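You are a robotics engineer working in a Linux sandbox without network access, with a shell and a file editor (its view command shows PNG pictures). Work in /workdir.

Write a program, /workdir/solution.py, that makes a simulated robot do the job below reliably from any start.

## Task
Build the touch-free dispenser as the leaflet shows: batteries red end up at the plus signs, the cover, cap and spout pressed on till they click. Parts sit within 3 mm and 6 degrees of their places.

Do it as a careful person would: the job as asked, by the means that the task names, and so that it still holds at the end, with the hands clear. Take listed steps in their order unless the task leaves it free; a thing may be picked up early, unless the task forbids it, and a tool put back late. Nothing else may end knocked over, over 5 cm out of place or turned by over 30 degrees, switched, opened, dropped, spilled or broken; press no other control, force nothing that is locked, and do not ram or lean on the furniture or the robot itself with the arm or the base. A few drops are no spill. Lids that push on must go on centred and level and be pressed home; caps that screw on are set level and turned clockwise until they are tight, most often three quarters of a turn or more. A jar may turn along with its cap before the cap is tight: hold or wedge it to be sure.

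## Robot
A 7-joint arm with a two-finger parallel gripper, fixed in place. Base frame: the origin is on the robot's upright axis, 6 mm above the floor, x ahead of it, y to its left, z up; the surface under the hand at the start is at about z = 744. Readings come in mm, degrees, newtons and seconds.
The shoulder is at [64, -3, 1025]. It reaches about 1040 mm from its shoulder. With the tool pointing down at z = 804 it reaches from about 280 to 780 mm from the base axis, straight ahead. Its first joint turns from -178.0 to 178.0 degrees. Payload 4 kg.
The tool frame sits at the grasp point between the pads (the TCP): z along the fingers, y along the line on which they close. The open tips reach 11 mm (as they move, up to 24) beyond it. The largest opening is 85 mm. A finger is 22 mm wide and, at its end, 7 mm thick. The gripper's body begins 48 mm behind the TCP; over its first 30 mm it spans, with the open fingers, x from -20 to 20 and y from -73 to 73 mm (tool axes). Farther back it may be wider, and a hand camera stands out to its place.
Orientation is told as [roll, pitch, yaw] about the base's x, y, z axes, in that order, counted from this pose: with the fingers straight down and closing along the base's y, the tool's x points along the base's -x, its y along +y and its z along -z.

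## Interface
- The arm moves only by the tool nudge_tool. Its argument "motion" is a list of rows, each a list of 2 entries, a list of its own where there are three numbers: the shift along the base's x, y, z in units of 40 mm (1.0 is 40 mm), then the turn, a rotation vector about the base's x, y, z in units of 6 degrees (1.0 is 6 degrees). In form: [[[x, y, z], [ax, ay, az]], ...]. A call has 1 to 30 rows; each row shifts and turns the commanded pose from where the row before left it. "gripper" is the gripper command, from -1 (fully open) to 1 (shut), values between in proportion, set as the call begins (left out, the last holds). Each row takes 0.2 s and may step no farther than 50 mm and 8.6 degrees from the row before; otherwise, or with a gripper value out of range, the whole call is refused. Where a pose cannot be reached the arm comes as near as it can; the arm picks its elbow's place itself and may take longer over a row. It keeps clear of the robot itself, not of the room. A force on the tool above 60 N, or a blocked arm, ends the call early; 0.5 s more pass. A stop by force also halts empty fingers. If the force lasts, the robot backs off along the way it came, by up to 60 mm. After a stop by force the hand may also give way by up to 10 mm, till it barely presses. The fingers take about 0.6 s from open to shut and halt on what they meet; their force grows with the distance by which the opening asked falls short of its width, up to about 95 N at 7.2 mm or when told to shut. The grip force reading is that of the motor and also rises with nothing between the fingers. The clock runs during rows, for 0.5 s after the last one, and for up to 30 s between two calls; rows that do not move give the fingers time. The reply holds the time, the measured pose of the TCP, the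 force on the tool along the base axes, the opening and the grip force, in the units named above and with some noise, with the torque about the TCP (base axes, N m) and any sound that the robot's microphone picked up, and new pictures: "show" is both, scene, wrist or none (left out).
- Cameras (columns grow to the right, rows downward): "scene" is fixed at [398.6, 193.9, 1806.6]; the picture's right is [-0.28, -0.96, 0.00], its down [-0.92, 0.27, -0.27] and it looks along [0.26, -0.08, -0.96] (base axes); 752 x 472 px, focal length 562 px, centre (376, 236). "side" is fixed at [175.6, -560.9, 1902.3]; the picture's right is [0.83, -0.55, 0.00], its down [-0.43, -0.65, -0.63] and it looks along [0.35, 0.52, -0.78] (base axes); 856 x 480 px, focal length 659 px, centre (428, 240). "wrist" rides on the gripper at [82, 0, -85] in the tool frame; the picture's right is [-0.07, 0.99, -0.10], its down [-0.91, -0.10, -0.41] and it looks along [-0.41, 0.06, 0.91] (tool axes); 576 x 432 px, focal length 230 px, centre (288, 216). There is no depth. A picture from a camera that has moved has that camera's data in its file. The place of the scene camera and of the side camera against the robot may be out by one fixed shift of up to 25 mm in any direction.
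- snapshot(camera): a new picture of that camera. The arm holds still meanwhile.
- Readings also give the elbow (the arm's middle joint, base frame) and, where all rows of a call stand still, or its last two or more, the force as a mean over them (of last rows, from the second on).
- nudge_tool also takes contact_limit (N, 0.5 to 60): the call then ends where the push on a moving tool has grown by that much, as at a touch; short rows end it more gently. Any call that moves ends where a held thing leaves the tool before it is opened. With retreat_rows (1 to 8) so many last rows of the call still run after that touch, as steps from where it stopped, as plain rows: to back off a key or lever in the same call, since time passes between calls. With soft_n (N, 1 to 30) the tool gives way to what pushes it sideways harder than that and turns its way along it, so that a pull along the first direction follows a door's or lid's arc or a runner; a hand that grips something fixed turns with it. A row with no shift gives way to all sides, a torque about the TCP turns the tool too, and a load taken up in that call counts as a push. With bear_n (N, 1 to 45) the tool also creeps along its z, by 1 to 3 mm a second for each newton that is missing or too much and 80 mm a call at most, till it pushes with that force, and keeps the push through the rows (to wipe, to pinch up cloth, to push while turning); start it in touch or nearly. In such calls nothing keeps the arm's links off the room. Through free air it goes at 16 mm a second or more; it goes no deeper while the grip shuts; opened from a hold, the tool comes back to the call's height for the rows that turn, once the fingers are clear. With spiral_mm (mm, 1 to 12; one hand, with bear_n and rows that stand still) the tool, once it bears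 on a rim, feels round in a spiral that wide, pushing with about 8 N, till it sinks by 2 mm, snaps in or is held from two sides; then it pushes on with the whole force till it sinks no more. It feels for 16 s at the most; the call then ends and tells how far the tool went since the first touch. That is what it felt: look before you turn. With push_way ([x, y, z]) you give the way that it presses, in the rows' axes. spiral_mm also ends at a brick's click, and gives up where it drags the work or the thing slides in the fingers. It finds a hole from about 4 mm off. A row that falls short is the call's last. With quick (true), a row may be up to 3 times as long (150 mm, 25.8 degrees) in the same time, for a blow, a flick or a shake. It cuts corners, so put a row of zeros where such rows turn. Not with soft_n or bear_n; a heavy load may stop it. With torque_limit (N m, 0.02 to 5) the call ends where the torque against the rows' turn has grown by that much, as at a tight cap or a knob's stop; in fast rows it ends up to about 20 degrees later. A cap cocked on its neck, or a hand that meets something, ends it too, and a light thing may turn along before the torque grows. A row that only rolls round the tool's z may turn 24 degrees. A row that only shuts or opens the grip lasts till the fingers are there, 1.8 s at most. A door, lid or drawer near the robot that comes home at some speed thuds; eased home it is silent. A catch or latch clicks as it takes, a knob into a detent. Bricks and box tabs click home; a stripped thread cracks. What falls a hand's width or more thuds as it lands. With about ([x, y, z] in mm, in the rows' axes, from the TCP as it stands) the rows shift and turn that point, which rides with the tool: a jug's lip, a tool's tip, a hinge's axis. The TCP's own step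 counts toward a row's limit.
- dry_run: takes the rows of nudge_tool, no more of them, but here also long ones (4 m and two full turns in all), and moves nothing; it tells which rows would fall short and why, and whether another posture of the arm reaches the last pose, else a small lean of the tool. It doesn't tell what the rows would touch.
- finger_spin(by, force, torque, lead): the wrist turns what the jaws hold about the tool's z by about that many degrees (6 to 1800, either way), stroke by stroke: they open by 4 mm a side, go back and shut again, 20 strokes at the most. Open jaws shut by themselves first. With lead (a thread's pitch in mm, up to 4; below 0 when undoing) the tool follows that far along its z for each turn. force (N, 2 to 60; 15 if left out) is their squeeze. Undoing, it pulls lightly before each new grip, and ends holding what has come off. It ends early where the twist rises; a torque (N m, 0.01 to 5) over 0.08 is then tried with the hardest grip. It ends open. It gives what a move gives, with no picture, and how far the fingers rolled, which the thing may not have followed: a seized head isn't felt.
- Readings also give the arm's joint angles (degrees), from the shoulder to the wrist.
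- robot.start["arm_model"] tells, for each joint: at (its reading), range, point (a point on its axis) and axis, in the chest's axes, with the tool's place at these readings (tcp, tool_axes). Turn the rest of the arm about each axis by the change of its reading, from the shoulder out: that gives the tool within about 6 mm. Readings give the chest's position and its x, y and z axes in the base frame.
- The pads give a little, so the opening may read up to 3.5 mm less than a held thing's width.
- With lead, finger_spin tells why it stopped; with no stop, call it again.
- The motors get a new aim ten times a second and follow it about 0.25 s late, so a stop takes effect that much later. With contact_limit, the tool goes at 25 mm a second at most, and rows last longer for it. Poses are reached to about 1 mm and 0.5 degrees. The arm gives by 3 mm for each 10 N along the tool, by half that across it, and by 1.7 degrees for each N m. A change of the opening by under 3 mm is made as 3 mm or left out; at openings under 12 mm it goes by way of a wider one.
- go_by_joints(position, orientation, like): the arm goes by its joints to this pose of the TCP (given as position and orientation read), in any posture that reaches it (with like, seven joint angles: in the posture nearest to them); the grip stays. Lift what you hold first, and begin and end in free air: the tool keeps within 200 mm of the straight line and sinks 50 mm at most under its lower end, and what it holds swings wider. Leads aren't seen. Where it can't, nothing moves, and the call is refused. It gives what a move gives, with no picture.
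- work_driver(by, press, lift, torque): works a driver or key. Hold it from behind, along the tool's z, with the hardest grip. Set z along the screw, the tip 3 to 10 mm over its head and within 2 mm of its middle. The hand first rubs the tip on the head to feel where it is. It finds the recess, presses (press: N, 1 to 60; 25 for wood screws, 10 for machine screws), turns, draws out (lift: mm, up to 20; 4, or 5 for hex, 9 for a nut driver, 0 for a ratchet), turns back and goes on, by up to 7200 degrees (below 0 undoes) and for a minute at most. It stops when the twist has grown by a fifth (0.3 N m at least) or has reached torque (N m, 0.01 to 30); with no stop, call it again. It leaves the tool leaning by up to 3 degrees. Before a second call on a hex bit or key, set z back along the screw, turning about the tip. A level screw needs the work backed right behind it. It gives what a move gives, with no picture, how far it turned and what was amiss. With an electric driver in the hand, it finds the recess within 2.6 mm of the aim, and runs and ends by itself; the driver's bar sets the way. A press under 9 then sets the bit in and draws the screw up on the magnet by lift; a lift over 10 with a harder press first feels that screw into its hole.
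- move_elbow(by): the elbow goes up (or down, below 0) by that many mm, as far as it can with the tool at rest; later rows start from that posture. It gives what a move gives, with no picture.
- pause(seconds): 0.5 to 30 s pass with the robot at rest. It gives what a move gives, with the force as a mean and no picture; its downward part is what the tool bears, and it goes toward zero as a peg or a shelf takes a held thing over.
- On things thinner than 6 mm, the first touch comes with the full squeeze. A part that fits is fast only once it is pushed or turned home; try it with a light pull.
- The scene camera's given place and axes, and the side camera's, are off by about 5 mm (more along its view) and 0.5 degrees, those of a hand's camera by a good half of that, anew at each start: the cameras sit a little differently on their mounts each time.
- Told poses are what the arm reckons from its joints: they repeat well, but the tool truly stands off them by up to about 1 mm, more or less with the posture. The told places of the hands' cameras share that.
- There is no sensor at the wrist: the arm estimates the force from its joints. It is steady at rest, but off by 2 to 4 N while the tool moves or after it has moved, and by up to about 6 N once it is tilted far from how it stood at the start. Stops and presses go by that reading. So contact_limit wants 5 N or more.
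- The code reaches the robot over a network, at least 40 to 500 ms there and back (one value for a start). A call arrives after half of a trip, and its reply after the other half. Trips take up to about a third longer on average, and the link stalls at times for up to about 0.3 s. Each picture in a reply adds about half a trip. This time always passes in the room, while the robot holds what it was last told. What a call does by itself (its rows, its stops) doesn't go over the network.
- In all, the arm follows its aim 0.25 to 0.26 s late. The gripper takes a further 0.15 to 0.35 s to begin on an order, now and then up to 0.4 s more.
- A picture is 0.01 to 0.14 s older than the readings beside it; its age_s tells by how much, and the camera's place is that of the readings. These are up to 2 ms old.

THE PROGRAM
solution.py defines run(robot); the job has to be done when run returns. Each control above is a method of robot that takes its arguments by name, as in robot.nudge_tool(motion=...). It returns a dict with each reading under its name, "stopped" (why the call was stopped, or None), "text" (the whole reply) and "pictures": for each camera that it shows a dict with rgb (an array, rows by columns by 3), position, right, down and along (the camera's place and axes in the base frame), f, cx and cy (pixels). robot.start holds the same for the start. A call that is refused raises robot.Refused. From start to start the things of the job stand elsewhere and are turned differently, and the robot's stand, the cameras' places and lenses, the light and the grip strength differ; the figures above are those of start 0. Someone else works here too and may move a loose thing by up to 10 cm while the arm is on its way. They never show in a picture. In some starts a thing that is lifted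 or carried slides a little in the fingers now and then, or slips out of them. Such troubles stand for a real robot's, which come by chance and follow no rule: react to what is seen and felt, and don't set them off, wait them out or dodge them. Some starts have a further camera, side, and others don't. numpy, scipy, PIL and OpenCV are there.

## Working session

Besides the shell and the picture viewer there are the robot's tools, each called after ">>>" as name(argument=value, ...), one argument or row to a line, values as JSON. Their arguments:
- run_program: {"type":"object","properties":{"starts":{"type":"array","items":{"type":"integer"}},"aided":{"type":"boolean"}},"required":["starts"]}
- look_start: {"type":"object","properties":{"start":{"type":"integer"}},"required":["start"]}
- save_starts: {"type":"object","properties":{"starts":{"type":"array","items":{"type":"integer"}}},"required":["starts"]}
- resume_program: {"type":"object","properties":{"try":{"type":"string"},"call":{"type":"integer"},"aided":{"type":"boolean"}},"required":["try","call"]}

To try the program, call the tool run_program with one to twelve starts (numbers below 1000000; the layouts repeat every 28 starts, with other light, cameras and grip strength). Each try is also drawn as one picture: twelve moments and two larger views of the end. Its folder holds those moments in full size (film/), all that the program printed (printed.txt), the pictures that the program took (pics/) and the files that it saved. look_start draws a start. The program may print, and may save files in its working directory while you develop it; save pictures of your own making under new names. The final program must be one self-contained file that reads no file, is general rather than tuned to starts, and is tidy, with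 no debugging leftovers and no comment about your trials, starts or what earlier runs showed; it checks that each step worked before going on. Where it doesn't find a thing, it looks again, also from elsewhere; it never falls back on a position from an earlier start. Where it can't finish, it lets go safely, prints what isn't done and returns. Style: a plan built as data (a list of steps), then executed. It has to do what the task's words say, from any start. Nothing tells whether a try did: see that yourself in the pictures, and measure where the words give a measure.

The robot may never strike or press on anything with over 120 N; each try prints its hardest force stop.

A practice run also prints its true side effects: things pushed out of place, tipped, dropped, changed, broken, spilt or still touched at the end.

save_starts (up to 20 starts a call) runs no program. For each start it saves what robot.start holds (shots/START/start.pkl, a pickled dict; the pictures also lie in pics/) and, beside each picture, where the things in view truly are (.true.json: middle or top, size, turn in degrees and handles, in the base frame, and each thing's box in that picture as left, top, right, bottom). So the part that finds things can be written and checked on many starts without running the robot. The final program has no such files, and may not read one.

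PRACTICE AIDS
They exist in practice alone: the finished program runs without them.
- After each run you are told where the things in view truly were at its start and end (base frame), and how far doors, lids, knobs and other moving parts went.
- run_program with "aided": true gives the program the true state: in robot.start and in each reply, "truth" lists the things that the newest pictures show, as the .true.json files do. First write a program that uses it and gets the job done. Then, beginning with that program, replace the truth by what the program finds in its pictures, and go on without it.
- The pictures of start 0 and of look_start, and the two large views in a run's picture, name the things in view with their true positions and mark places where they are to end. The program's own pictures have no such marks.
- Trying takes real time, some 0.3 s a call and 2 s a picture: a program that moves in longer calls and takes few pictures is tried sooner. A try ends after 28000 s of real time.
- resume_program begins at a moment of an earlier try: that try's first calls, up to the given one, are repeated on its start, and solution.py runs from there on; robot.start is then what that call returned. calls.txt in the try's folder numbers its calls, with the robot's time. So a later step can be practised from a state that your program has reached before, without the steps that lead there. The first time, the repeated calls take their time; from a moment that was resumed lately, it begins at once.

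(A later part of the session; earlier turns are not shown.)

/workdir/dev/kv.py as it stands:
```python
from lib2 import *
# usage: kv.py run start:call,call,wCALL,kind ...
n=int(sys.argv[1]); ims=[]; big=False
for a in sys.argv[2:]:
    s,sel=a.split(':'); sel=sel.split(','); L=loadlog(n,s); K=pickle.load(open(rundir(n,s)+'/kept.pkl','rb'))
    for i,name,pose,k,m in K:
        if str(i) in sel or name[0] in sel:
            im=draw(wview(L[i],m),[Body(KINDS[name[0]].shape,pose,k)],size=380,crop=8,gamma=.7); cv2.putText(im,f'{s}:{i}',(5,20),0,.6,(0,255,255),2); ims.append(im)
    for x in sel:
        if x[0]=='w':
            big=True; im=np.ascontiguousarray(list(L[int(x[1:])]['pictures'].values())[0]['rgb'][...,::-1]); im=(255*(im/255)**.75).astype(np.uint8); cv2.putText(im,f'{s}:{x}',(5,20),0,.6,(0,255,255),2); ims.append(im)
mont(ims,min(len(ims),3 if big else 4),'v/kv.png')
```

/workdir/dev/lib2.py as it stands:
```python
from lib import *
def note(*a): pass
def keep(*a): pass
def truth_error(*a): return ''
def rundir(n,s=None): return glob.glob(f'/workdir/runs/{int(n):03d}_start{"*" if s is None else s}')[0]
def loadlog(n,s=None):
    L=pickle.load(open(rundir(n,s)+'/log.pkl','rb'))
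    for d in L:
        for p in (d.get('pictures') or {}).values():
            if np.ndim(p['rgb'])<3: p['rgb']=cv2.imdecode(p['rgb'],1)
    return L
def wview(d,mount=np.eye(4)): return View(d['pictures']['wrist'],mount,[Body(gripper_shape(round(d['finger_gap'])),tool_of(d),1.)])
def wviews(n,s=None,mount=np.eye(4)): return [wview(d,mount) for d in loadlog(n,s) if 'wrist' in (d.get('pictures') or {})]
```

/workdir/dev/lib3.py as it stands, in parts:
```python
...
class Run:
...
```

```bash
cd /workdir && cat src/50_bench.py
```

```text
# ------------------------------------------------ what is known of the bench

class Trouble(Exception):
    """Something did not go as it should."""


class Slip(Trouble):
    """A part has left the fingers."""


class Impasse(Trouble):
    """Trouble that another try would not mend."""


class Part:
    """A part with its last seen body and, once it is fitted, its step. A lost one may have fallen, too."""

    def __init__(self, kind, body):
        self.kind, self.body, self.lost, self.fallen, self.step = kind, body, True, False, None


def overlaps(body, others):
    return any(other.shape.distance(moved(inverse(other.pose), middle_of(body)) / other.scale) < 3 for other in others)


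def distance_between(one, other):
    """How far two bodies are apart; negative if one reaches into the other."""
    return min(body.shape.distance(moved(inverse(body.pose) @ pose, shape.edges[:, :3] * scale) / body.scale).min()
               for body, (shape, pose, scale) in ((one, other), (other, one)))


def distinct(sightings, tilt):
    """The sightings, less each whose body is near an earlier one's and tilted from it by no more than so much."""
    kept = []
    for found, body in sightings:
        if not any(norm(middle_of(body) - middle_of(other)) < 25
                   and angle_between(body.pose[:3, 2], other.pose[:3, 2]) <= tilt for _, other in kept):
            kept.append(Sighting(found, body))
    return kept


class Bench:
    """Finds the base, the tray and the parts, and keeps track of them, in the hand too."""

    SURE, DOUBTFUL, FAINT = 0.66, 0.5, 0.33

    def __init__(self, arm):
        self.arm, self.floor, self.parts = arm, ROUGH_FLOOR, []
        self.base = self.tray = self.peg = self.held = self.grip = self.width = None

    @property
    def scale(self):
        return self.base.scale

    def seat(self, step):
        """The body of a step's part when it is home."""
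        return Body(step.kind.shape, self.base.pose @ placed(step.seat, step.seat[:3, 3] * self.scale), self.scale)

    def carried(self):
        return self.held.body._replace(pose=self.arm.pose @ inverse(self.grip))

    def loose(self):
        return [part for part in self.parts if not (part.step or part.lost or part is self.held)]

    def bodies(self, *but):
        """The base, the tray, its rim, and the parts that rest in known places."""
        return ([self.base, self.tray, self.tray._replace(shape=TRAY_RIM)]
                + [self.seat(part.step) for part in self.parts if part.step and part not in but]
                + [part.body for part in self.loose() if part not in but])

    def solid_for(self, part):
        """The bodies that a loose part cannot reach into; batteries stand in the tray's holes."""
        return [body for body in self.bodies(part) if not (body.shape is TRAY and part.kind.shape is BATTERY)]

    def takes_peg(self, shape, attitude):
        """Whether a part in this attitude is put down on the tray's peg."""
        return shape is SPOUT and attitude[2, 2] > 0.9 and self.peg is not None

    def settled(self, body):
        """A part that has been put down, once it is let go: on its peg, the spout sags towards its arm."""
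        if self.takes_peg(body.shape, body.pose):
            return body._replace(pose=body.pose @ about((0, 0, PEG / 2), turn(x=SAG)))
        return body

    def ceiling(self):
        """A height that is clear of everything."""
        return max(self.floor + 105, *(corners_of(body)[:, 2].max() for body in self.bodies())) + 20

    def hang(self, tool):
        """How far below the TCP the fingers and what they hold reach."""
        if not self.held:
            return 30.0
        return max(30.0, tool[2, 3] - corners_of(self.held.body._replace(pose=tool @ inverse(self.grip)))[:, 2].min())

    def feel_held(self):
        """Makes sure that the held part, if any, still keeps the fingers apart."""
        part = self.held
        if part:
            part.body = self.carried()
            if self.arm.gap < self.width - 3.3:
                part.lost, part.fallen, self.held = True, True, None
                raise Slip(f"the {part.kind.name} is not in the fingers")

    def go(self, tool):
        """Takes the hand, and what it holds, over everything to a pose."""
        arrived = self.arm.travel(tool, self.ceiling() + max(self.hang(tool), self.hang(self.arm.pose)))
        self.feel_held()
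        if not arrived:
            raise Trouble("the arm was stopped on its way")

    def look(self):
        """A wrist picture; it also tells how the held part, if any, sits in the fingers."""
        view = self.arm.look()
        self.feel_held()
        if self.held:
            found, body = find_held(self.carried(), self.arm.pose, self.arm.gap, view, self.bodies())
            old = self.carried(); ch = (body.pose - old.pose)[:3, 3]; note(' held' if norm(ch) < 1.5 else ' SLID', found, ch, rotation_between(old.pose, body.pose), truth_error(self.held.kind, body), self.arm.gap); keep(view, body)  #dev
            if found > self.DOUBTFUL - 0.05:
                self.grip = inverse(body.pose) @ self.arm.pose
            view.riders.append(self.carried())
        return view

    def look_at(self, point, distance, twist=0.0, tilt=0.0, slant=12.0):
        """Takes a picture of a point, seen at a slant to the fingers, which stay clear of everything."""
        arm = self.arm
        tool = hand_pose(point, arm.easy_yaw(point) + twist)
        tool = about(point, turn(*np.cross(arm.outward(point), (0, 0, tilt)))) @ tool
        for further in range(0, 200, 10):
            pose = arm.within_reach(tool @ shift(*-arm.camera - (distance + further) * turn(y=-slant)[:3, 2]), point)
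            if pose[2, 3] > self.ceiling() + self.hang(pose) - 10:
                break
        self.go(pose)
        return self.look()

    def look_round(self, point, distance=250):
        """Pictures of a place on the bench from three sides."""
        point = np.r_[point[:2], self.floor + 30]
        return [self.look_at(point, distance + more, twist) for more, twist in ((0, -70), (60, 0), (0, 70))]

    def wide_views(self):
        """Pictures of the whole bench: those at hand first, then new ones from other places."""
        arm = self.arm
        yield from arm.fixed_views()
        for bearing in (0, 35, -35):
            point = arm.shoulder + moved(turn(z=bearing), arm.facing) * 480
            arm.travel(hand_pose(np.r_[point[:2], self.floor + 380], arm.easy_yaw(point)), self.floor + 300)
            yield arm.look()
            yield from arm.fixed_views()

    def rough_place(self, shape, scales):
        """A large thing's rough place, from the fixed cameras or else from the hand's."""
        for view in self.wide_views():
            middle = view.on_level(view.centre, self.floor)
            best = find([Body(shape, upright(*middle), scale) for scale in scales], [view], 480, 360,
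                        (10, 10, 0.1, 0.1, 0.1, 5, 0.03), cell=3.0, number=3)[0]
            if best.merit > self.SURE:
                return best.body
        raise Trouble("the base or the tray is nowhere to be seen")

    def survey(self):
        """Finds everything, and tells which battery wells bear a plus sign."""
        self.base = self.rough_place(BASE, (0.95, 1.0, 1.05))
        self.tray = self.rough_place(TRAY, (self.scale,))
        self.parts = [Part(kind, self.tray) for kind in KINDS.values()
                      for _ in range(len(WELLS) if kind.shape is BATTERY else 1)]
        self.arm.unwind(self.floor + 340)
        views = self.measure_base()
        tray_views = self.look_round(middle_of(self.tray))
        self.calibrate([self.base] * len(views + tray_views), views + tray_views)
        self.search(KINDS.values(), tray_views)
        patch = np.array(list(itertools.product(range(-5, 6), range(-3, 4), [0])))
        signs = [moved(self.base.pose, (patch + (x, SIGN_Y, DECK)) * self.scale) for x in WELLS]
        reds = [[likeness(view.colours(view.pixels(sign)), "red").mean() for view in views] for sign in signs]
        note('signs', np.median(reds, 1))  #dev
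        return [np.median(red) > 0.14 for red in reds]

    def measure_base(self):
        """Measures the base from all round; gives the pictures."""
        views = [self.look_at(middle_of(self.base), 310)]
        guesses = [self.base._replace(scale=self.scale * factor) for factor in (0.96, 1, 1.04)]
        self.base = find(guesses, views, 150, 90, (10, 10, 0.1, 0.1, 0.1, 5, 0.04), cell=1.5, number=2)[0].body
        deck = moved(self.base.pose, (0, -10, DECK))
        views += [self.look_at(deck, 200, twist, tilt) for twist, tilt in ((-90, 0), (0, 32), (90, 0), (0, -10))]
        guides = [find([self.base], [view], 30, 4, (6, 6, 10, 0.1, 0.1, 2), number=2)[0].body for view in views]
        self.calibrate(guides, views, checked=views)
        return views

    def calibrate(self, guides, views, checked=()):
        """Takes the kit's size, the bench's height and the camera's seat from pictures of the base."""
        base, mount = fit_mount(guides, views)
        for view in views:
            view.mount = mount
        note('calib', mount[:3, 3], rotation_between(np.eye(4), mount), base.pose[:3, 3], base.scale, [support(base, [view]) for view in views], true_floor())  #dev
        if any(support(base, [view], within=1.5) < self.SURE for view in checked):
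            raise Trouble("the base could not be measured")
        self.arm.mount, self.floor = mount, base.pose[2, 3]
        self.base = self.levelled(base)

    def levelled(self, body):
        return body._replace(pose=upright(*body.pose[:2, 3], self.floor, heading(body.pose[:, 0])))

    def sight_base(self, view):
        """The base as one close picture shows it, or None if it is not where it was."""
        base = fit_pose(self.base, [view], (2, 2, 0.7, 0.15, 0.15, 1), self.bodies()[1:])
        if support(base, [view], self.bodies()[1:]) < 0.7: note('LOW base', support(base, [view], self.bodies()[1:]))  #dev
        if support(base, [view], self.bodies()[1:]) < 0.58:
            return None
        self.base = self.levelled(base)
        return base

    def sight_host(self, step, view):
        """How far the fitted part that a step's part goes onto stands aside in the play of its own seat."""
        for part in self.parts:
            if part.kind.shape is step.host:
                seat, others = self.seat(part.step), self.bodies(part)
                body = fit_pose(seat, [view], (0.7, 0.7, 0.3, 0.2, 0.2, 1), others, (3, 2, 1.5))
                top = (0, 0, seat.shape.height)
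                note(' host', support(body, [view], others), moved(body.pose, top) - moved(seat.pose, top))  #dev
                if support(body, [view], others) > self.DOUBTFUL:
                    return (moved(body.pose, top) - moved(seat.pose, top))[:2]
        return None

    def find_base(self):
        """Finds the base again, from one side after another."""
        last = self.base
        for distance, twist in ((310, 0), (330, -70), (330, 70), (430, 0)):
            view = self.look_at(middle_of(last), distance, twist)
            for sighting in find([last], [view], 170, 360, (10, 10, 0.1, 0.1, 0.1, 5), cell=2.0, number=3):
                self.base = self.levelled(sighting.body)
                if self.sight_base(view):
                    return
            self.base = last
        raise Trouble("the base is nowhere to be seen")

    def search(self, wanted, views):
        """Finds the tray in pictures of it, and the lost parts that stand on it; the wanted kinds wherever they are."""
        guess = self.levelled(self.tray)._replace(scale=self.scale)
        rough = find([guess], views, 130, 360, (10, 10, 0.1, 0.1, 0.1, 5), cell=2.0, number=4)[0].body
        self.tray = max((fit_pose(adjusted(rough, (x, y, 0, 0, 0, yaw)), views, (3, 3, 0.1, 0.1, 0.1, 2))
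                         for x, y, yaw in itertools.product((0, -4, 4), (0, -4, 4), (0, 180))),
                        key=lambda tray: support(tray, views))
        self.check(views)
        for number, part in itertools.product((8, 30), self.parts):
            if part.lost and not part.fallen:
                best = self.seek(part, views, middle_of(self.tray), 170, [TRAY_FLOOR], part.kind.stances, number)[0]
                if best.merit > self.SURE:
                    self.record(part, best.body)
        for part in self.parts:
            if part.lost and part.kind in wanted:
                self.hunt(part)

    def seek(self, part, views, point, radius, levels, attitudes, number):
        """Sightings of a part round a point, resting on one of the levels in one of the attitudes; the best first."""
        others, sightings = self.bodies(part), []
        for level, attitude in itertools.product(levels, attitudes):
            sweep = part.kind.sweep(attitude)
            guess = resting(part.kind.shape, self.scale, np.r_[point[:2], self.floor + level * self.scale], attitude)
            sightings += find([guess], views, radius, sweep, (4, 4, 1, 2, 2, 8 if sweep else 0.01), others,
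                              number=number)
        sightings = [sighting for sighting in sightings if not overlaps(sighting.body, self.solid_for(part))]
        sightings = sorted(sightings, key=lambda sighting: -sighting.merit) or [Sighting(0, part.body)]
        note('seek', part.kind.name, sightings[0].merit, truth_error(part.kind, sightings[0].body))  #dev
        return sightings

    def seek_fallen(self, part, views, point, radius, hints=()):
        """Sightings of a part that may lie in any way round a point, leaning on something too; the likeliest first.

        The grille's plain underside fits wherever its top does, so it is held to be upright more readily.
        """
        def gap(body):
            return min(corners_of(body)[:, 2].min() - self.floor,
                       *(distance_between(body, other) for other in self.solid_for(part)))

        def doubt(sighting):
            favour = (0.1 if part.kind.shape is GRILLE else 0.015) * sighting.body.pose[2, 2]
            return norm((middle_of(sighting.body) - point)[:2]) / 1500 - favour - sighting.merit

        others = self.bodies(part)
        level = self.seek(part, views, point, radius, [2, 14, DECK], part.kind.stances + part.kind.falls, 5)
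        guesses = [body for _, body in distinct(sorted(level, key=doubt), 30) if -12 < gap(body) < 16]
        return sorted((Sighting(found, body) for guess in [*hints, *guesses][:8]
                       for found, body in find_leaning(guess, views, others) if -4 < gap(body) < 6
                       and sum(view.shows(corners_of(body), others).mean() for view in views) > 1.4), key=doubt)

    def hunt(self, part):
        """Seeks a part round where it was last, then all over the bench. Each find is checked from close by."""
        arm = self.arm
        places = [middle_of(body) for body in (part.body, self.base, self.tray)]
        places += [arm.shoulder + moved(turn(z=bearing), arm.facing) * 430 for bearing in (-35, 0, 35)]
        best = Sighting(0, None)
        for number, place in enumerate(places):
            for found, body in distinct(self.seek_fallen(part, self.look_round(place), place, 230), 180)[:3]:
                if found > max(self.FAINT, best.merit - 0.1):
                    close = self.seek_fallen(part, self.look_round(middle_of(body), 190), middle_of(body), 50, [body])
                    if close: note('EXAMINE', part.kind.name, middle_of(close[0].body), [30], close[0].merit, truth_error(part.kind, close[0].body), angle_between(close[0].body.pose[:3, 2], (0, 0, 1)), found)  #dev
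                    best = max([best, *close[:1]], key=lambda sighting: sighting.merit)
            if best.merit > self.SURE + 0.1 - 0.03 * number:
                self.record(part, best.body)
                return

    def record(self, part, body):
        """Notes where a part rests. An upright spout also tells where on the tray its peg is."""
        part.body, part.lost = body, False
        if body.shape is SPOUT and body.pose[2, 2] > 0.98 and body.pose[2, 3] < self.floor + 10:
            self.peg = moved(inverse(self.tray.pose), moved(body.pose, (0, 0, PEG / 2)) - (0, 0, PEG / 2))

    def check(self, views):
        """Marks as lost each loose part that should show well in the pictures but does not; tells if any."""
        loose = self.loose()
        for part in loose:
            others, corners = self.bodies(part), corners_of(part.body)
            good = [view for view in views
                    if view.shows(corners, others).mean() > 0.7 and norm(corners - view.eye).min() > 110]
            if good:
                body = fit_pose(part.body, good, (1, 1, 0.5, 0.5, 0.5, 1), others, (2.5, 1.5))
                found = merit(body, good, others)
                part.lost = found < (self.DOUBTFUL if len(good) > 1 else self.FAINT)
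                if len(good) > 1 and found > self.SURE:
                    self.record(part, body)
                if merit(body, good, others) < 0.45: note('LOW', part.kind.name, merit(body, good, others), truth_error(part.kind, part.body)); keep(good[-1], body)  #dev
        return any(part.lost for part in loose)

    def sight_loose(self, part, views):
        """Measures a loose part anew. It is lost if the last picture should show it but does not."""
        others, slack = self.bodies(part), 2 / len(views)
        spread = (slack, slack, 0.4 * len(views) - 0.2, 0.3, 0.3, 3 if part.kind.sweep(part.body.pose) else 0.01)
        nudges = [((*aside, 0, 0, 0, 0), 0.1 * any(aside)) for aside in itertools.product((0, -4, 4), repeat=2)]
        body, view = explain(part.body, views, others, None, spread, nudges).body, views[-1]
        edges = moved(body.pose, view.trace(body).points * body.scale)
        hidden = view.shows(edges, others).sum() <= len(edges) / 2
        note(' look', merit(body, [view], others), middle_of(body) - middle_of(part.body), truth_error(part.kind, body), 'HIDDEN' * int(hidden))  #dev
        if merit(body, [view], others) > self.DOUBTFUL:
            self.record(part, body)
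        elif not hidden:
            part.lost = True
            raise Trouble(f"the {part.kind.name} is not where it was")

    def in_seat(self, part, step, views, felt=False):
        """A sighting of a part in its seat. Less evidence will do for its being home if it was felt to go home."""
        found, body = find_seated(self.seat(step), step.stroke, views, self.bodies(part), 0.08 + 0.2 * felt)
        seat = self.seat(step); keep(views[-1], body); note(' seated', found, (body.pose - seat.pose)[:3, 3], rotation_between(seat.pose, body.pose), truth_error(part.kind, seat), felt)  #dev
        return Sighting(found + 0.2 * felt, body)

    def sight_seated(self, part, step, felt):
        """A part as it shows in its seat, seen from three more sides unless all is well; None if it does not show."""
        found, body = self.in_seat(part, step, [self.look()], felt)
        if found > self.SURE and self.is_home(body, step):
            return body
        seat = self.seat(step)
        top = np.r_[seat.pose[:2, 3], corners_of(seat)[:, 2].max()]
        views = [self.look_at(top, 190, twist, slant=25) for twist in (-80, 0, 80)]
        found, body = self.in_seat(part, step, views, felt)
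        return body if found > self.SURE - 0.1 else None

    def turned(self, body, step):
        """By how many degrees a body is turned in its seat."""
        return abs(rotation_between(self.seat(step).pose, body.pose)[2]) if step.kind.turns < ROUND else 0.0

    def is_home(self, body, step):
        seat = self.seat(step)
        return (body is not None and norm((body.pose - seat.pose)[:3, 3]) < 2.2 and self.turned(body, step) < 5.5
                and angle_between(body.pose[:3, 2], seat.pose[:3, 2]) < 4)

    def free_spot(self):
        """The roomiest place on the bare bench near the tray and in easy reach."""
        arm, cell, count = self.arm, 2.0, 301
        between = (middle_of(self.base) + middle_of(self.tray)) / 2
        centre = np.r_[(between - 120 * arm.outward(between))[:2], self.floor]
        points = level_grid(centre, cell, count)
        apart = np.min([body.shape.distance(moved(inverse(body.pose), points) / body.scale)
                        for body in self.bodies()], 0)
        bare = np.zeros((count, count), bool)
        for twist in (-50, 50):
            bare |= bare_surface(self.look_at(centre, 340, twist), points, (apart > 20) & (apart < 70))
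        room = cv2.distanceTransform(np.pad(bare & (apart > 0), 1).astype(np.uint8), cv2.DIST_L2, 3)[1:-1, 1:-1] * cell
        ease = np.minimum(room, 100) - apart / 10 - np.abs(norm((points - arm.shoulder)[..., :2]) - 480) / 10
        best = np.unravel_index(ease.argmax(), ease.shape)
        note('spot', points[best], room[best], apart[best])  #dev
        if room[best] < 55:
            raise Trouble("there is no room to put anything down")
        return points[best]
```

```bash
cd /workdir && grep -n -A42 '== grille' runs/035_start141/notes.txt | cut -c1-200 | head -70; echo; grep -A70 '== pump' runs/035_start142/notes.txt | cut -c1-200 | head -70
```

```text
139:199:== grille grille 3.88 False lean 6.57 w 53.89 t 436.70
140-203: look 0.99 [0.12 -0.13 -0.05]  
141-206: look 0.98 [-0.02 0.36 -0.95]  
142-207: down [-0.14 0.36 -0.69] False
143-208: grip 0.11 27.80 [1.00 1.80 1.41]
144-209: grip 0.11 46.20 [0.78 1.91 1.41]
145-210: lift [1.50 2.60 1.80]
146-213: held 0.94 [0.03 -0.09 -0.08] [0.12 0.33 0.27]  54.00
147-215: held 0.95 [-0.08 0.05 0.25] [0.12 0.18 -0.03]  54.00
148:219:== grille grille 2.65 True lean 0.36 w 58.04 t 481.80
149-222: look 1.00 [0.29 0.15 0.01]  
150-225: look 0.99 [0.16 -0.06 -0.15]  
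151-226: down [0.23 0.25 -0.09] False
152-227: grip -0.04 26.90 [0.92 1.15 2.37]
153-228: grip -0.04 46.90 [0.87 1.10 2.41]
154-229: lift [2.10 1.80 2.80]
155-231:   >> heard=thud
156-234: seated 0.71 [-0.40 -0.12 -0.10] [-0.11 -0.42 -0.11]  False
157-241:== tank tank 2.23 True lean 18.37 w 51.82 t 532.20
158-243: look 0.83 [-0.29 -0.25 0.16]  
159-246: look 0.87 [0.06 0.01 0.57]  
160-247: down [0.31 -0.36 -1.56] False
161-248: grip 0.28 27.40 [1.82 -0.83 1.57]
162-249: grip 0.28 46.30 [1.80 -0.94 1.54]
163-250: lift [1.60 -0.40 0.70]
164-252: held 0.74 [0.18 0.24 -0.96] [0.15 -0.18 0.20]  52.10
165-254: held 0.80 [0.03 0.12 -0.17] [0.13 -0.07 0.15]  52.10
166-255: align [-0.07 -0.32] [-0.05 -0.06 -0.07]
167-256: align [-0.07 -0.22] [-0.05 -0.06 -0.07]
168-257: in -0.52 of 24.87 False [0.10 1.70 2.80] 1
169-260: seated 0.92 [-0.09 0.19 0.32] [0.27 0.29 0.13]  True
170-268:== strainer strainer 5.31 True lean 1.51 w 29.85 t 601.90
171-271: look 0.94 [0.22 0.41 0.01]  
172-274: look 0.87 [0.14 -0.20 -0.01]  
173-275: down [-0.09 -0.38 -0.88] False
174-276: grip -0.65 23.00 [2.48 -0.67 1.39]
175-277: grip -0.65 46.10 [2.55 -0.71 1.43]
176-278: lift [1.30 1.60 0.80]
177-280: held 0.81 [-0.17 -0.22 -0.86] [-0.14 -0.11 0.01]  29.20
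178-282: held 0.83 [0.21 -0.11 -0.22] [-0.07 -0.22 -0.01]  29.20
179-282: host 0.78 [0.22 -0.13 0.03]
180-283: align [-0.19 -0.71] [-0.23 -0.17 0.30]
181-284: align [-0.19 -0.71] [-0.23 -0.17 0.30]
182-285: align [0.21 0.69] [-0.23 -0.17 0.30]
183-286: align [0.01 -0.71] [-0.23 -0.17 0.30]
184-288: in 12.70 of 31.09 True [2.80 0.80 0.50] 1
185-289: SPIRAL 11.80 None [0.88 2.14 9.01] [1.06 -1.82]
186-292: seated 0.89 [0.23 -0.37 -0.00] [0.49 -0.06 0.00]  False
187-300:== cap cap 1.33 True lean 0.96 w 43.84 t 683.50
188-302: look 0.93 [0.10 -0.42 0.01]  
189-305: look 0.97 [0.23 -0.14 -0.31]  
190-306: down [-0.10 -0.68 0.05] False

142:== pump pump 0.43 True lean 0.61 w 31.18 t 289.80
145: look 0.97 [-0.62 -0.41 -0.00]  
148: look 0.90 [-0.04 0.11 0.02]  
149: down [-0.25 -0.46 -0.21] False
150: grip 0.02 39.90 [-1.35 0.00 1.14]
151: grip 0.02 78.10 [-1.25 0.00 1.14]
152: lift [-0.10 0.30 -1.00]
155: held 0.77 [-0.20 -0.07 0.16] [0.03 0.22 -0.18]  31.20
157: held 0.75 [0.14 -0.27 0.39] [-0.22 -0.19 -0.14]  31.20
158: align [0.44 -0.09] [0.07 -0.45 0.25]
159: align [0.26 -0.16] [-0.00 -0.37 0.25]
160: align [0.14 1.31] [0.07 -0.45 0.25]
161: align [-0.26 -0.29] [0.07 -0.45 0.15]
163: in 33.36 of 35.40 True [0.90 0.20 -0.10] 1
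164: SPIRAL -0.84 None [0.03 -0.65 6.99] [-4.06 2.46]
168: seated 0.72 [-0.27 -0.01 3.18] [0.06 -0.83 -0.82]  False
174: seated 0.47 [0.01 0.37 4.44] [-0.76 -0.65 -0.21]  False
174:TROUBLE the pump is not in its place
182:seek pump 0.16 
182:seek pump 0.19 
189:seek pump 0.35 
196:seek pump 0.32 
196:EXAMINE pump [670.45 -7.04 839.31] [30] 0.32  11.90 0.35
203:seek pump 0.31 
203:EXAMINE pump [653.32 0.83 820.81] [30] 0.40  90.79 0.34
210:seek pump 0.34 
217:seek pump 0.35 
217:EXAMINE pump [653.01 1.12 823.54] [30] 0.43  92.77 0.34
223:seek pump 0.39 
230:seek pump 0.44 
236:seek pump 0.17 
242:seek pump 0.34 
249:seek pump 0.24 
249:EXAMINE pump [303.98 274.12 785.75] [30] 0.27  14.71 0.34
249:TROUBLE no pump is to be found
250:cpu 719.99
```

```bash
cd /workdir && cat src/25_things.py; cat src/35_find.py
```

```text
# ---------------------------------------------------------------- the things

# Nominal sizes; the whole kit is larger or smaller by one factor, which is measured.
# The base's y runs from its drip tray to its batteries.
ROUGH_FLOOR = 748.0
DECK, PLINTH, TRAY_FLOOR, PEG, SAG = 58.0, 14.4, 4.0, 13.0, 5.5
WELLS, WELL_Y, SIGN_Y = (-27.0, -9.0, 9.0, 27.0), 53.1, 39.1
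TANK_Y, PUMP_Y, GRILLE_Y = 5.1, -44.9, -103.9

BASE = Shape(
    [Solid(90.3, 140.3, 11, PLINTH, DECK), Solid(91.5, 210.7, 11.6, 0, PLINTH, y=-34.4, paint="dark")],
    [ring(15, DECK, x, WELL_Y) for x in WELLS] + [mark(13.1, 8.9, 0, DECK, x, SIGN_Y) for x in WELLS]
    + [mark(57.2, 51.1, 0, DECK, y=TANK_Y), mark(33.1, 29.1, 0, DECK, y=PUMP_Y),
       mark(57.3, 53.2, 0, PLINTH, y=GRILLE_Y)])
TRAY = Shape([Solid(230, 250, 12, 0, TRAY_FLOOR), Solid(132, 30, 4.5, TRAY_FLOOR, 26, x=-29, y=-85)],
             [mark(230.3, 250.4, 12, 11.5), np.vstack([ring(14.8, 26, x, -85) for x in (-80, -46, -12, 22)])])
TRAY_RIM = Shape([Solid(230, 4, 0, 0, 12, y=y) for y in (-123, 123)]
                 + [Solid(4, 250, 0, 0, 12, x=x) for x in (-113, 113)])
BATTERY = Shape([rod(13.8, 0, 0.2), rod(13.8, 0.2, 37.1, paint="green"), rod(13.8, 37.1, 49.2, paint="red"),
                 rod(5.3, 49.2, 50.7)])
COVER = Shape([Solid(79.8, 22.9, 4.3, 0, 14.4, top=2.4, paint="dark")], [mark(75.4, 18, 2, 0)])
PUMP = Shape([Solid(31.7, 27.8, 2.6, 0, 59.9, top=2.3, foot=2.3, paint="orange"),
              Solid(5.6, 4.6, 0.3, 0, 58.6, y=-15.6), rod(10, 59.9, 73.1, top=0.8)])
GRILLE = Shape([Solid(56, 52, 4.5, 0, 16.7)], [mark(4.5, 36.3, 0, 16.7, x) for x in (-18, -9, 0, 9, 18)])
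TANK = Shape([Solid(56, 50, 7.5, 0, 83), Solid(56, 49.8, 7, 83, 85.5, top=0.8, paint="blue"), rod(36.3, 85.5, 99.1)],
             [ring(30.2, 99.1)])
STRAINER = Shape([rod(28.6, 0, 30, foot=3.5), rod(35.4, 30, 31.5), rod(28.8, 31.5, 39.8, paint="pale")],
                 [ring(23.4, 39.8)])
CAP = Shape([rod(42.3, 0, 27, top=1.0, paint="blue")], [ring(37.6, 0)])
SPOUT = Shape([rod(22, 0, 70, top=1.5), Solid(17.8, 63.8, 3, 57.7, 69.3, y=-35.9, top=3, foot=3)], [ring(11, 0)])

# A hold is a place that the pads may squeeze: its frame, in which they close along y, and its half sizes.
Hold = namedtuple("Hold", "frame half")


def sides(solid, yaw=0):
    half = solid.half[[1, 0, 2] if yaw == 90 else [0, 1, 2]]
    return Hold(upright(*solid.centre, yaw), half - (solid.radius, 0, 0))


def ends(solid):
    return Hold(shift(*solid.centre) @ turn(x=90), solid.half[[0, 2, 1]] - solid.radius * np.array([0.3, 0, 0.3]))


# A kind of part looks alike in so many turns about its z. Its stances are the attitudes in which it stands
# on the tray, its falls those in which it may lie; it is turned over by way of the first fall.
# Fingertips that press it must span its mouth.
UPRIGHT, UPSIDE_DOWN = np.eye(4), turn(x=180)
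ON_BACK, ON_LEFT, ON_RIGHT = turn(x=-90), turn(y=-90), turn(y=90)
ROUND = 24


@dataclass(frozen=True, eq=False)
class Kind:
    name: str
    shape: Shape
    turns: int
    holds: list
    falls: tuple
    stances: tuple = (UPRIGHT,)
    mouth: float = 0.0

    def sweep(self, attitude):
        """Through how many degrees of yaw it looks different, in an attitude."""
        if abs(attitude[2, 2]) < 0.9:
            return 360
        return 0 if self.turns == ROUND else 360 // self.turns

    def rest_nearest(self, pose):
        """Of the attitudes in which it can rest, the one that is tilted least from a pose."""
        ups = np.array([(pose @ turn(z=360 * number / self.turns))[2, :3] for number in range(self.turns)])
        return max(self.stances + self.falls, key=lambda attitude: (ups @ attitude[2, :3]).max())


KINDS = {kind.name: kind for kind in [
    Kind("tank", TANK, 2,
         [sides(TANK.solids[0]), sides(TANK.solids[0], 90), *(sides(TANK.solids[2], yaw) for yaw in range(0, 180, 30))],
         (ON_BACK, ON_LEFT), mouth=28.0),
    Kind("spout", SPOUT, 1,
         [sides(SPOUT.solids[0], 90), sides(SPOUT.solids[0]), sides(SPOUT.solids[1], 90), ends(SPOUT.solids[0])],
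         (ON_LEFT, ON_RIGHT, turn(x=45.5), UPSIDE_DOWN)),
    Kind("pump", PUMP, 1,
         [sides(PUMP.solids[0], 90), sides(Solid(5.6, 31.8, 2.8, 0, 58.6, y=-2)), ends(rod(10, 0, 73.1))],
         (ON_BACK, ON_LEFT, ON_RIGHT, turn(x=90) @ turn(z=20), turn(x=90) @ turn(z=-20))),
    Kind("cap", CAP, ROUND, [sides(CAP.solids[0]), ends(CAP.solids[0])], (ON_BACK, UPSIDE_DOWN)),
    Kind("strainer", STRAINER, ROUND, [sides(STRAINER.solids[2]), sides(STRAINER.solids[0]), ends(rod(22, 0, 39.8))],
         (turn(x=-84), UPSIDE_DOWN), mouth=21.0),
    Kind("grille", GRILLE, 2, [sides(GRILLE.solids[0]), sides(GRILLE.solids[0], 90), ends(GRILLE.solids[0])],
         (ON_BACK, ON_LEFT, UPSIDE_DOWN)),
    Kind("cover", COVER, 2, [sides(COVER.solids[0]), sides(COVER.solids[0], 90), ends(COVER.solids[0])],
         (ON_LEFT, ON_BACK, UPSIDE_DOWN)),
    Kind("battery", BATTERY, ROUND, [sides(rod(13.9, 0.5, 49)), ends(rod(13.8, 0, 50.7))],
         (ON_BACK,), (UPRIGHT, UPSIDE_DOWN))]}

# A step takes a part to its seat, a pose in the base's frame. Over the last `stroke` mm the part is
# guided by its host, the shape that it goes into or onto; the last `tight` mm take a firm push.
Step = namedtuple("Step", "name kind seat host stroke tight clicks", defaults=(0, False))


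def plan_for(plus_signs):
    """The leaflet's steps, given which battery wells bear a plus sign."""
    red_down = about(BATTERY.middle, UPSIDE_DOWN)
    return [
        *(Step(f"battery {number}", KINDS["battery"], shift(x, WELL_Y, 18) @ (UPRIGHT if plus else red_down), BASE, 40)
          for number, (x, plus) in enumerate(zip(WELLS, plus_signs), 1)),
        Step("cover", KINDS["cover"], shift(0, WELL_Y, DECK), BASE, 11, tight=2, clicks=True),
        Step("pump", KINDS["pump"], shift(0, PUMP_Y, 22), BASE, 36, tight=29.5),
        Step("grille", KINDS["grille"], shift(0, GRILLE_Y, 7), BASE, 7.5),
        Step("tank", KINDS["tank"], shift(0, TANK_Y, 34), BASE, 24),
        Step("strainer", KINDS["strainer"], shift(0, TANK_Y, 102.8), TANK, 30),
        Step("cap", KINDS["cap"], shift(0, TANK_Y, 119.5), TANK, 16, tight=2, clicks=True),
        Step("spout", KINDS["spout"], shift(0, PUMP_Y, 82), PUMP, 13, tight=2, clicks=True)]


# ------------------------------------------------------------ finding things

Sighting = namedtuple("Sighting", "merit body")
HUES = {"red": (4, 16, 0.38), "orange": (24, 14, 0.52), "green": (135, 50, 0.15), "blue": (218, 22, 0.32)}


def likeness(rgb, paint):
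    """How well each colour, from 0 to 1, passes for a paint."""
    hue, saturation, value = cv2.cvtColor(np.clip(rgb, 1, 255).reshape(-1, 1, 3), cv2.COLOR_RGB2HSV)[:, 0].T
    if paint == "dark":
        match = ramp(value, 150, 90) * ramp(saturation * value, 60, 35)
    elif paint == "pale":
        match = ramp(saturation, 0.45, 0.3)
    else:
        middle, span, vivid = HUES[paint]
        match = ramp(np.abs(wrap(hue - middle)), span * 1.5, span) * ramp(saturation, vivid * 0.65, vivid)
    return match.reshape(rgb.shape[:-1])


def paint_match(body, views, others=()):
    """How well the pictures show a body's colours where they should be."""
    matches = []
    for solid in (solid for solid in body.shape.solids if solid.paint):
        seen = []
        for view in views:
            eye = moved(inverse(body.pose), view.eye) / body.scale
            skin = solid.skin[solid.skin_normals @ unit(eye - solid.centre) > 0.25]
            for other in (other for other in body.shape.solids if other is not solid):
                skin = skin[~other.hides(skin, eye, 0.8)]
            points = moved(body.pose, skin * body.scale)
            seen += list(view.colours(view.pixels(points[view.shows(points, others, margin=0.8)])))
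        matches.append((likeness(np.array(seen), solid.paint).sum() + 3) / (len(seen) + 3) if len(seen) > 3 else None)
    return min((match for match in matches if match is not None), default=0.2 if matches else 1.0)


def merit(body, views, others=()):
    return support(body, views, others) * ramp(paint_match(body, views, others), -0.2, 0.7)


def level_grid(centre, cell, count):
    line = (np.arange(count) - count // 2) * cell
    return centre + np.dstack(list(np.meshgrid(line, line)) + [np.zeros((count, count))])


def bare_surface(view, points, mostly_bare):
    """Which points of a grid show neither an edge nor another colour than most of the given ones."""
    shown = view.shows(points.reshape(-1, 3), margin=3).reshape(points.shape[:2])
    image = cv2.GaussianBlur(np.log(view.colours(view.pixels(points)).clip(0) + 25), (0, 0), 1.5)
    slope = np.hypot(*(norm(cv2.Sobel(image, cv2.CV_32F, dx, 1 - dx, scale=0.125)) for dx in (1, 0)))
    unlike = image - np.median(image[shown & mostly_bare], 0)
    return shown & (slope < 0.12) & (unlike.std(-1) < 0.085) & (np.abs(unlike.mean(-1)) < 0.55)


def plan_view(views, centre, cell, count, paint):
    """The pictures laid on a level plane: maps of their edges' direction and of a paint."""
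    points = level_grid(centre, cell, count)
    total, seen = np.zeros((count, count, 3), np.float32), np.zeros((count, count, 1), np.float32)
    for view in views:
        sparse = points[::6, ::6]
        shown = view.shows(sparse.reshape(-1, 3)).reshape(sparse.shape[:2])
        shown = cv2.resize(shown.astype(np.float32), (count, count))[..., None]
        image = cv2.GaussianBlur(view.colours(view.pixels(points)), (0, 0), 0.7)
        gx, gy = (cv2.Sobel(image, cv2.CV_32F, dx, 1 - dx, scale=0.125) for dx in (1, 0))
        energy = (gx * gx + gy * gy).sum(-1) + 16.0
        colour = likeness(image, paint) if paint else 0 * energy
        total += shown * np.dstack([(gx * gx - gy * gy).sum(-1) / energy, 2 * (gx * gy).sum(-1) / energy, colour])
        seen += shown
    return total / (seen + 0.3)


def top_edges(body):
    """The edge samples that a body shows from above at its most telling height, and its paint there."""
    edges = body.shape.edges_seen_from(moved(inverse(body.pose), middle_of(body) + (0, 0, 400)) / body.scale)
    points, directions = moved(body.pose, edges[:, :3] * body.scale), edges[:, 3:6] @ body.pose[:3, :3].T
    level = np.abs(points[:, None, 2] - points[:, 2]) < 2.5
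    keep = level[(level @ edges[:, 12]).argmax()]
    paints = [body.shape.solids[int(number)].paint for number in edges[keep, 13] if number < len(body.shape.solids)]
    return points[keep], directions[keep], edges[keep, 12], max(paints, key=paints.count, default=None)


def likely_places(body, views, radius, sweep, cell, number):
    """The best matches of a body's top when slid by up to radius and turned through sweep degrees."""
    points, directions, lengths, paint = top_edges(body)
    pivot = (points.min(0) + points.max(0)) / 2
    extent = int(norm(points - pivot).max() / cell) + 2
    room = int(radius / cell)
    maps = plan_view(views, pivot, cell, 2 * (room + extent) + 1, paint)
    turns = int(np.radians(sweep) * extent / 2.5) + 1
    peaks = []
    for yaw in ((np.arange(turns) + 0.5) / turns - 0.5) * sweep:
        cells = np.rint(moved(turn(z=yaw), points - pivot)[:, :2] / cell).astype(np.int32) + extent
        angles = 2 * np.radians(heading(directions) + yaw + 90)
        stencil = np.zeros((2 * extent + 1, 2 * extent + 1, 3), np.float32)
        cv2.fillConvexPoly(stencil, cv2.convexHull(cells), (0, 0, 1))
        stencil *= 0.5 / stencil.sum()
        np.add.at(stencil, (cells[:, 1], cells[:, 0]),
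                  np.c_[np.cos(angles), np.sin(angles), 0 * angles] * lengths[:, None] / lengths.sum())
        scores = cv2.matchTemplate(maps, stencil, cv2.TM_CCORR)
        for _ in range(number):
            _, score, _, spot = cv2.minMaxLoc(scores)
            peaks.append((score, (np.array(spot) - room) * cell, yaw))
            cv2.circle(scores, spot, 5, -1, -1)
    best = []
    for score, slide, yaw in sorted(peaks, key=lambda peak: -peak[0]):
        if len(best) < number and all(norm(slide - other) > 6 * cell or abs(wrap(yaw - angle)) > 30
                                      for other, angle in best):
            best.append((slide, yaw))
    return [body._replace(pose=shift(*slide) @ about(pivot, turn(z=yaw)) @ body.pose) for slide, yaw in best]


def find(guesses, views, radius, sweep, spread, others=(), cell=1.0, number=5):
    """Sightings of a thing round the guessed bodies, the best first."""
    sightings = []
    for guess in guesses:
        for body in likely_places(guess, views, radius, sweep, cell, number):
            body = fit_pose(body, views, spread, others, (4, 2.5, 1.5))
            sightings.append(Sighting(merit(body, views, others), body))
    return sorted(sightings, key=lambda sighting: -sighting.merit)


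def explain(guess, views, others, frame, spread, mishaps):
    """The sighting that explains the pictures best: a body as guessed, within the spread, or after a mishap.

    A mishap is a shift and a turn in the frame, paired with the doubt that the evidence for it must outweigh.
    """
    body = fit_pose(guess, views, spread, others, (2.5, 1.5), frame)
    best = Sighting(merit(body, views, others), body)
    for change, doubt in mishaps:
        if best.merit < 0.95 - doubt:
            body = fit_pose(adjusted(guess, change, frame), views, np.where(change, 2.5, spread), others,
                            (4, 2.5, 1.5), frame)
            best = max(best, Sighting(merit(body, views, others) - doubt, body), key=lambda sighting: sighting.merit)
    return best


def find_held(guess, tool, gap, view, others):
    """A part between the pads, where it may have slid or rolled a little or, failing that, slid and swung far."""
    skin = moved(inverse(tool) @ guess.pose, np.vstack([solid.skin for solid in guess.shape.solids]) * guess.scale)
    contact = skin[np.argsort(Solid(22, gap, 0, -15, tip_reach(gap)).distance(skin).clip(0) - abs(skin[:, 1]))[:12]]
    down = unit(np.cross(tool[:3, 1], np.cross((0, 0, -1), tool[:3, 1])))
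    pads = shift(*moved(tool, contact.mean(0) * (1, 0, 1)))
    pads[:3, :3] = np.c_[np.cross(tool[:3, 1], down), tool[:3, 1], down]
    slight = [((0, 0, slide, 0, 0, 0), 0.1 + abs(slide) / 300) for slide in np.arange(-7.5, 22, 3)]
    slight += [((aside, 0, 0, 0, 0, 0), 0.12) for aside in (-3, 3)]
    slight += [((0, 0, 0, 0, 0, roll), 0.08) for roll in (-4, 4, -9, 9)]
    gross = [((aside, 0, slide, 0, swing, 0), 0.17 + abs(swing) / 150) for swing in (0, -7, 7, -16, 16)
             for aside in np.arange(-15.75, 16, 4.5) for slide in np.arange(-3, 30, 4.5)]
    best = Sighting(0, guess)
    for mishaps in (slight, gross):
        if best.merit < 0.5:
            sighting = explain(guess, [view], others, pads, (0.2, 0.3, 0.5, 0.3, 0.3, 0.5), mishaps)
            best = max(best, sighting, key=lambda sighting: sighting.merit)
    return best


def find_leaning(guess, views, others):
    """Ever better sightings of a fallen part, which is tipped, slid and rolled in case it rests on something."""
    changes = [np.insert(np.full(5, 0.1), axis, size * sign) for sign in (-1, 1)
               for axis, sizes in enumerate([(5, 12)] * 3 + [(12, 30)] * 2 + [(12, 30, 90, 180)]) for size in sizes]
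    best, before = Sighting(merit(guess, views, others), guess), -1.0
    while best.merit > before + 0.02:
        yield best
        before, frame = best.merit, placed(best.body.pose, middle_of(best.body))
        best = explain(best.body, views, others, frame, (2,) * 6, [(change, 0.01) for change in changes])


def find_seated(seat, stroke, views, others, doubt):
    """A part in its seat, where it may stand proud, aside, turned or askew."""
    mouth = upright(*seat.pose[:2, 3], corners_of(seat)[:, 2].min() + stroke, heading(seat.pose[:, 0]))
    changes = [(0, 0, proud, *lean, 0) for lean in itertools.product((0, -5, 5), repeat=2)
               for proud in np.arange(0, stroke, 4) if proud > stroke - 15 or not any(lean)]
    if seat.shape is COVER:
        changes += [(*aside, 0, 0, 0, 0) for aside in itertools.product((0, -3, 3), (0, -2, 2))]
    mishaps = [(change, doubt + 0.05 * any(change[3:5])) for change in changes if any(change)]
    if seat.shape is SPOUT:
        mishaps += [((0, 0, 0, sag, 0, yaw), doubt - 0.08) for sag in (SAG, 0)
                    for yaw in sorted(range(-22, 23, 4), key=abs)]
    return explain(seat, views, others, mouth, (0.5, 0.5, 0.7, 1, 1, 1), sorted(mishaps, key=lambda mishap: mishap[1]))
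```

```bash
cd /workdir && export OMP_NUM_THREADS=1 PYTHONPATH=$PYTHONPATH:dev; python dev/kv.py 35 141:234,w234,w260 142:157,168,174,w157,w168,w170,w172; sed -n 160,170p runs/035_start142/calls.txt | cut -c1-250; python - <<'E'
from lib3 import *
r=Run(35,142)
for i in range(160,169): print(i,r.L[i]['position'],r.L[i]['wrist_force'],r.L[i]['finger_gap'],r.L[i]['stopped'],{k:v for k,v in r.L[i]['call'][1].items() if k!='motion'})
print(r.L[164]['text'])
E
```

```text
160 324.9 s nudge_tool
161 325.9 s nudge_tool
162 326.9 s nudge_tool
163 328.4 s nudge_tool
164 350.3 s nudge_tool
165 351.1 s nudge_tool
166 352.7 s nudge_tool
167 354.5 s nudge_tool
168 355.2 s nudge_tool
169 358.6 s nudge_tool
170 359.4 s nudge_tool
160 [663.1, -8.7, 868.3] [1.3, -0.2, 1.2] 31.2 None {'show': 'none'}
161 [663.5, -7.1, 868.4] [2.2, 0.0, 0.2] 31.2 None {'show': 'none'}
162 [663.5, -7.2, 868.4] [2.0, 0.1, 0.3] 31.2 None {'show': 'none'}
163 [663.4, -7.0, 863.7] [0.9, 0.2, -0.1] 31.2 stopped in row 5: the force on the tool changed by as much as was asked; the commanded pose now lies on the row's line, as far along as the tool got {'contact_limit': 7.0, 'show': 'none'}
164 [658.7, -5.0, 829.5] [-0.3, 0.7, 6.6] 31.2 None {'bear_n': 10, 'spiral_mm': 3, 'push_way': [0, 0, -1], 'show': 'none'}
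165 [658.7, -5.0, 829.5] [-0.5, 0.6, 6.6] 31.2 None {'show': 'none'}
166 [658.5, -5.1, 829.4] [1.0, 0.1, 0.1] 37.8 None {'gripper': 0.10174001052340553, 'show': 'none'}
167 [658.1, -5.9, 881.0] [1.0, 0.0, -0.7] 37.8 None {'show': 'none'}
168 [658.0, -5.8, 880.6] [1.0, -0.1, -0.8] 37.8 None {'show': 'wrist'}
t: 350.3
position: [658.7, -5.0, 829.5]
orientation: [-0.2, 0.6, 133.1]
wrist_force: [-0.3, 0.7, 6.6]
mean force: [0.03, -0.65, 6.99]
ft_torque: [-0.06, 0.2, 0.15]
finger_gap: 31.2
gripper_force: 77.8
joint angles: [4.7, 50.1, 10.5, 69.9, -8.9, 60.2, -40.5]
elbow: [383.1, 20.9, 1294.0]
joints allow a turn about the tool's z of: [160.0, -250.0]
the tool went since the first touch: [-4.2, 1.5, -0.3]
chest position: [-0.2, -0.1, 1024.8]
chest axes: [[1.0, 0.0, 0.0002], [0.0, 1.0, 0.0], [-0.0002, 0.0, 1.0]]
```

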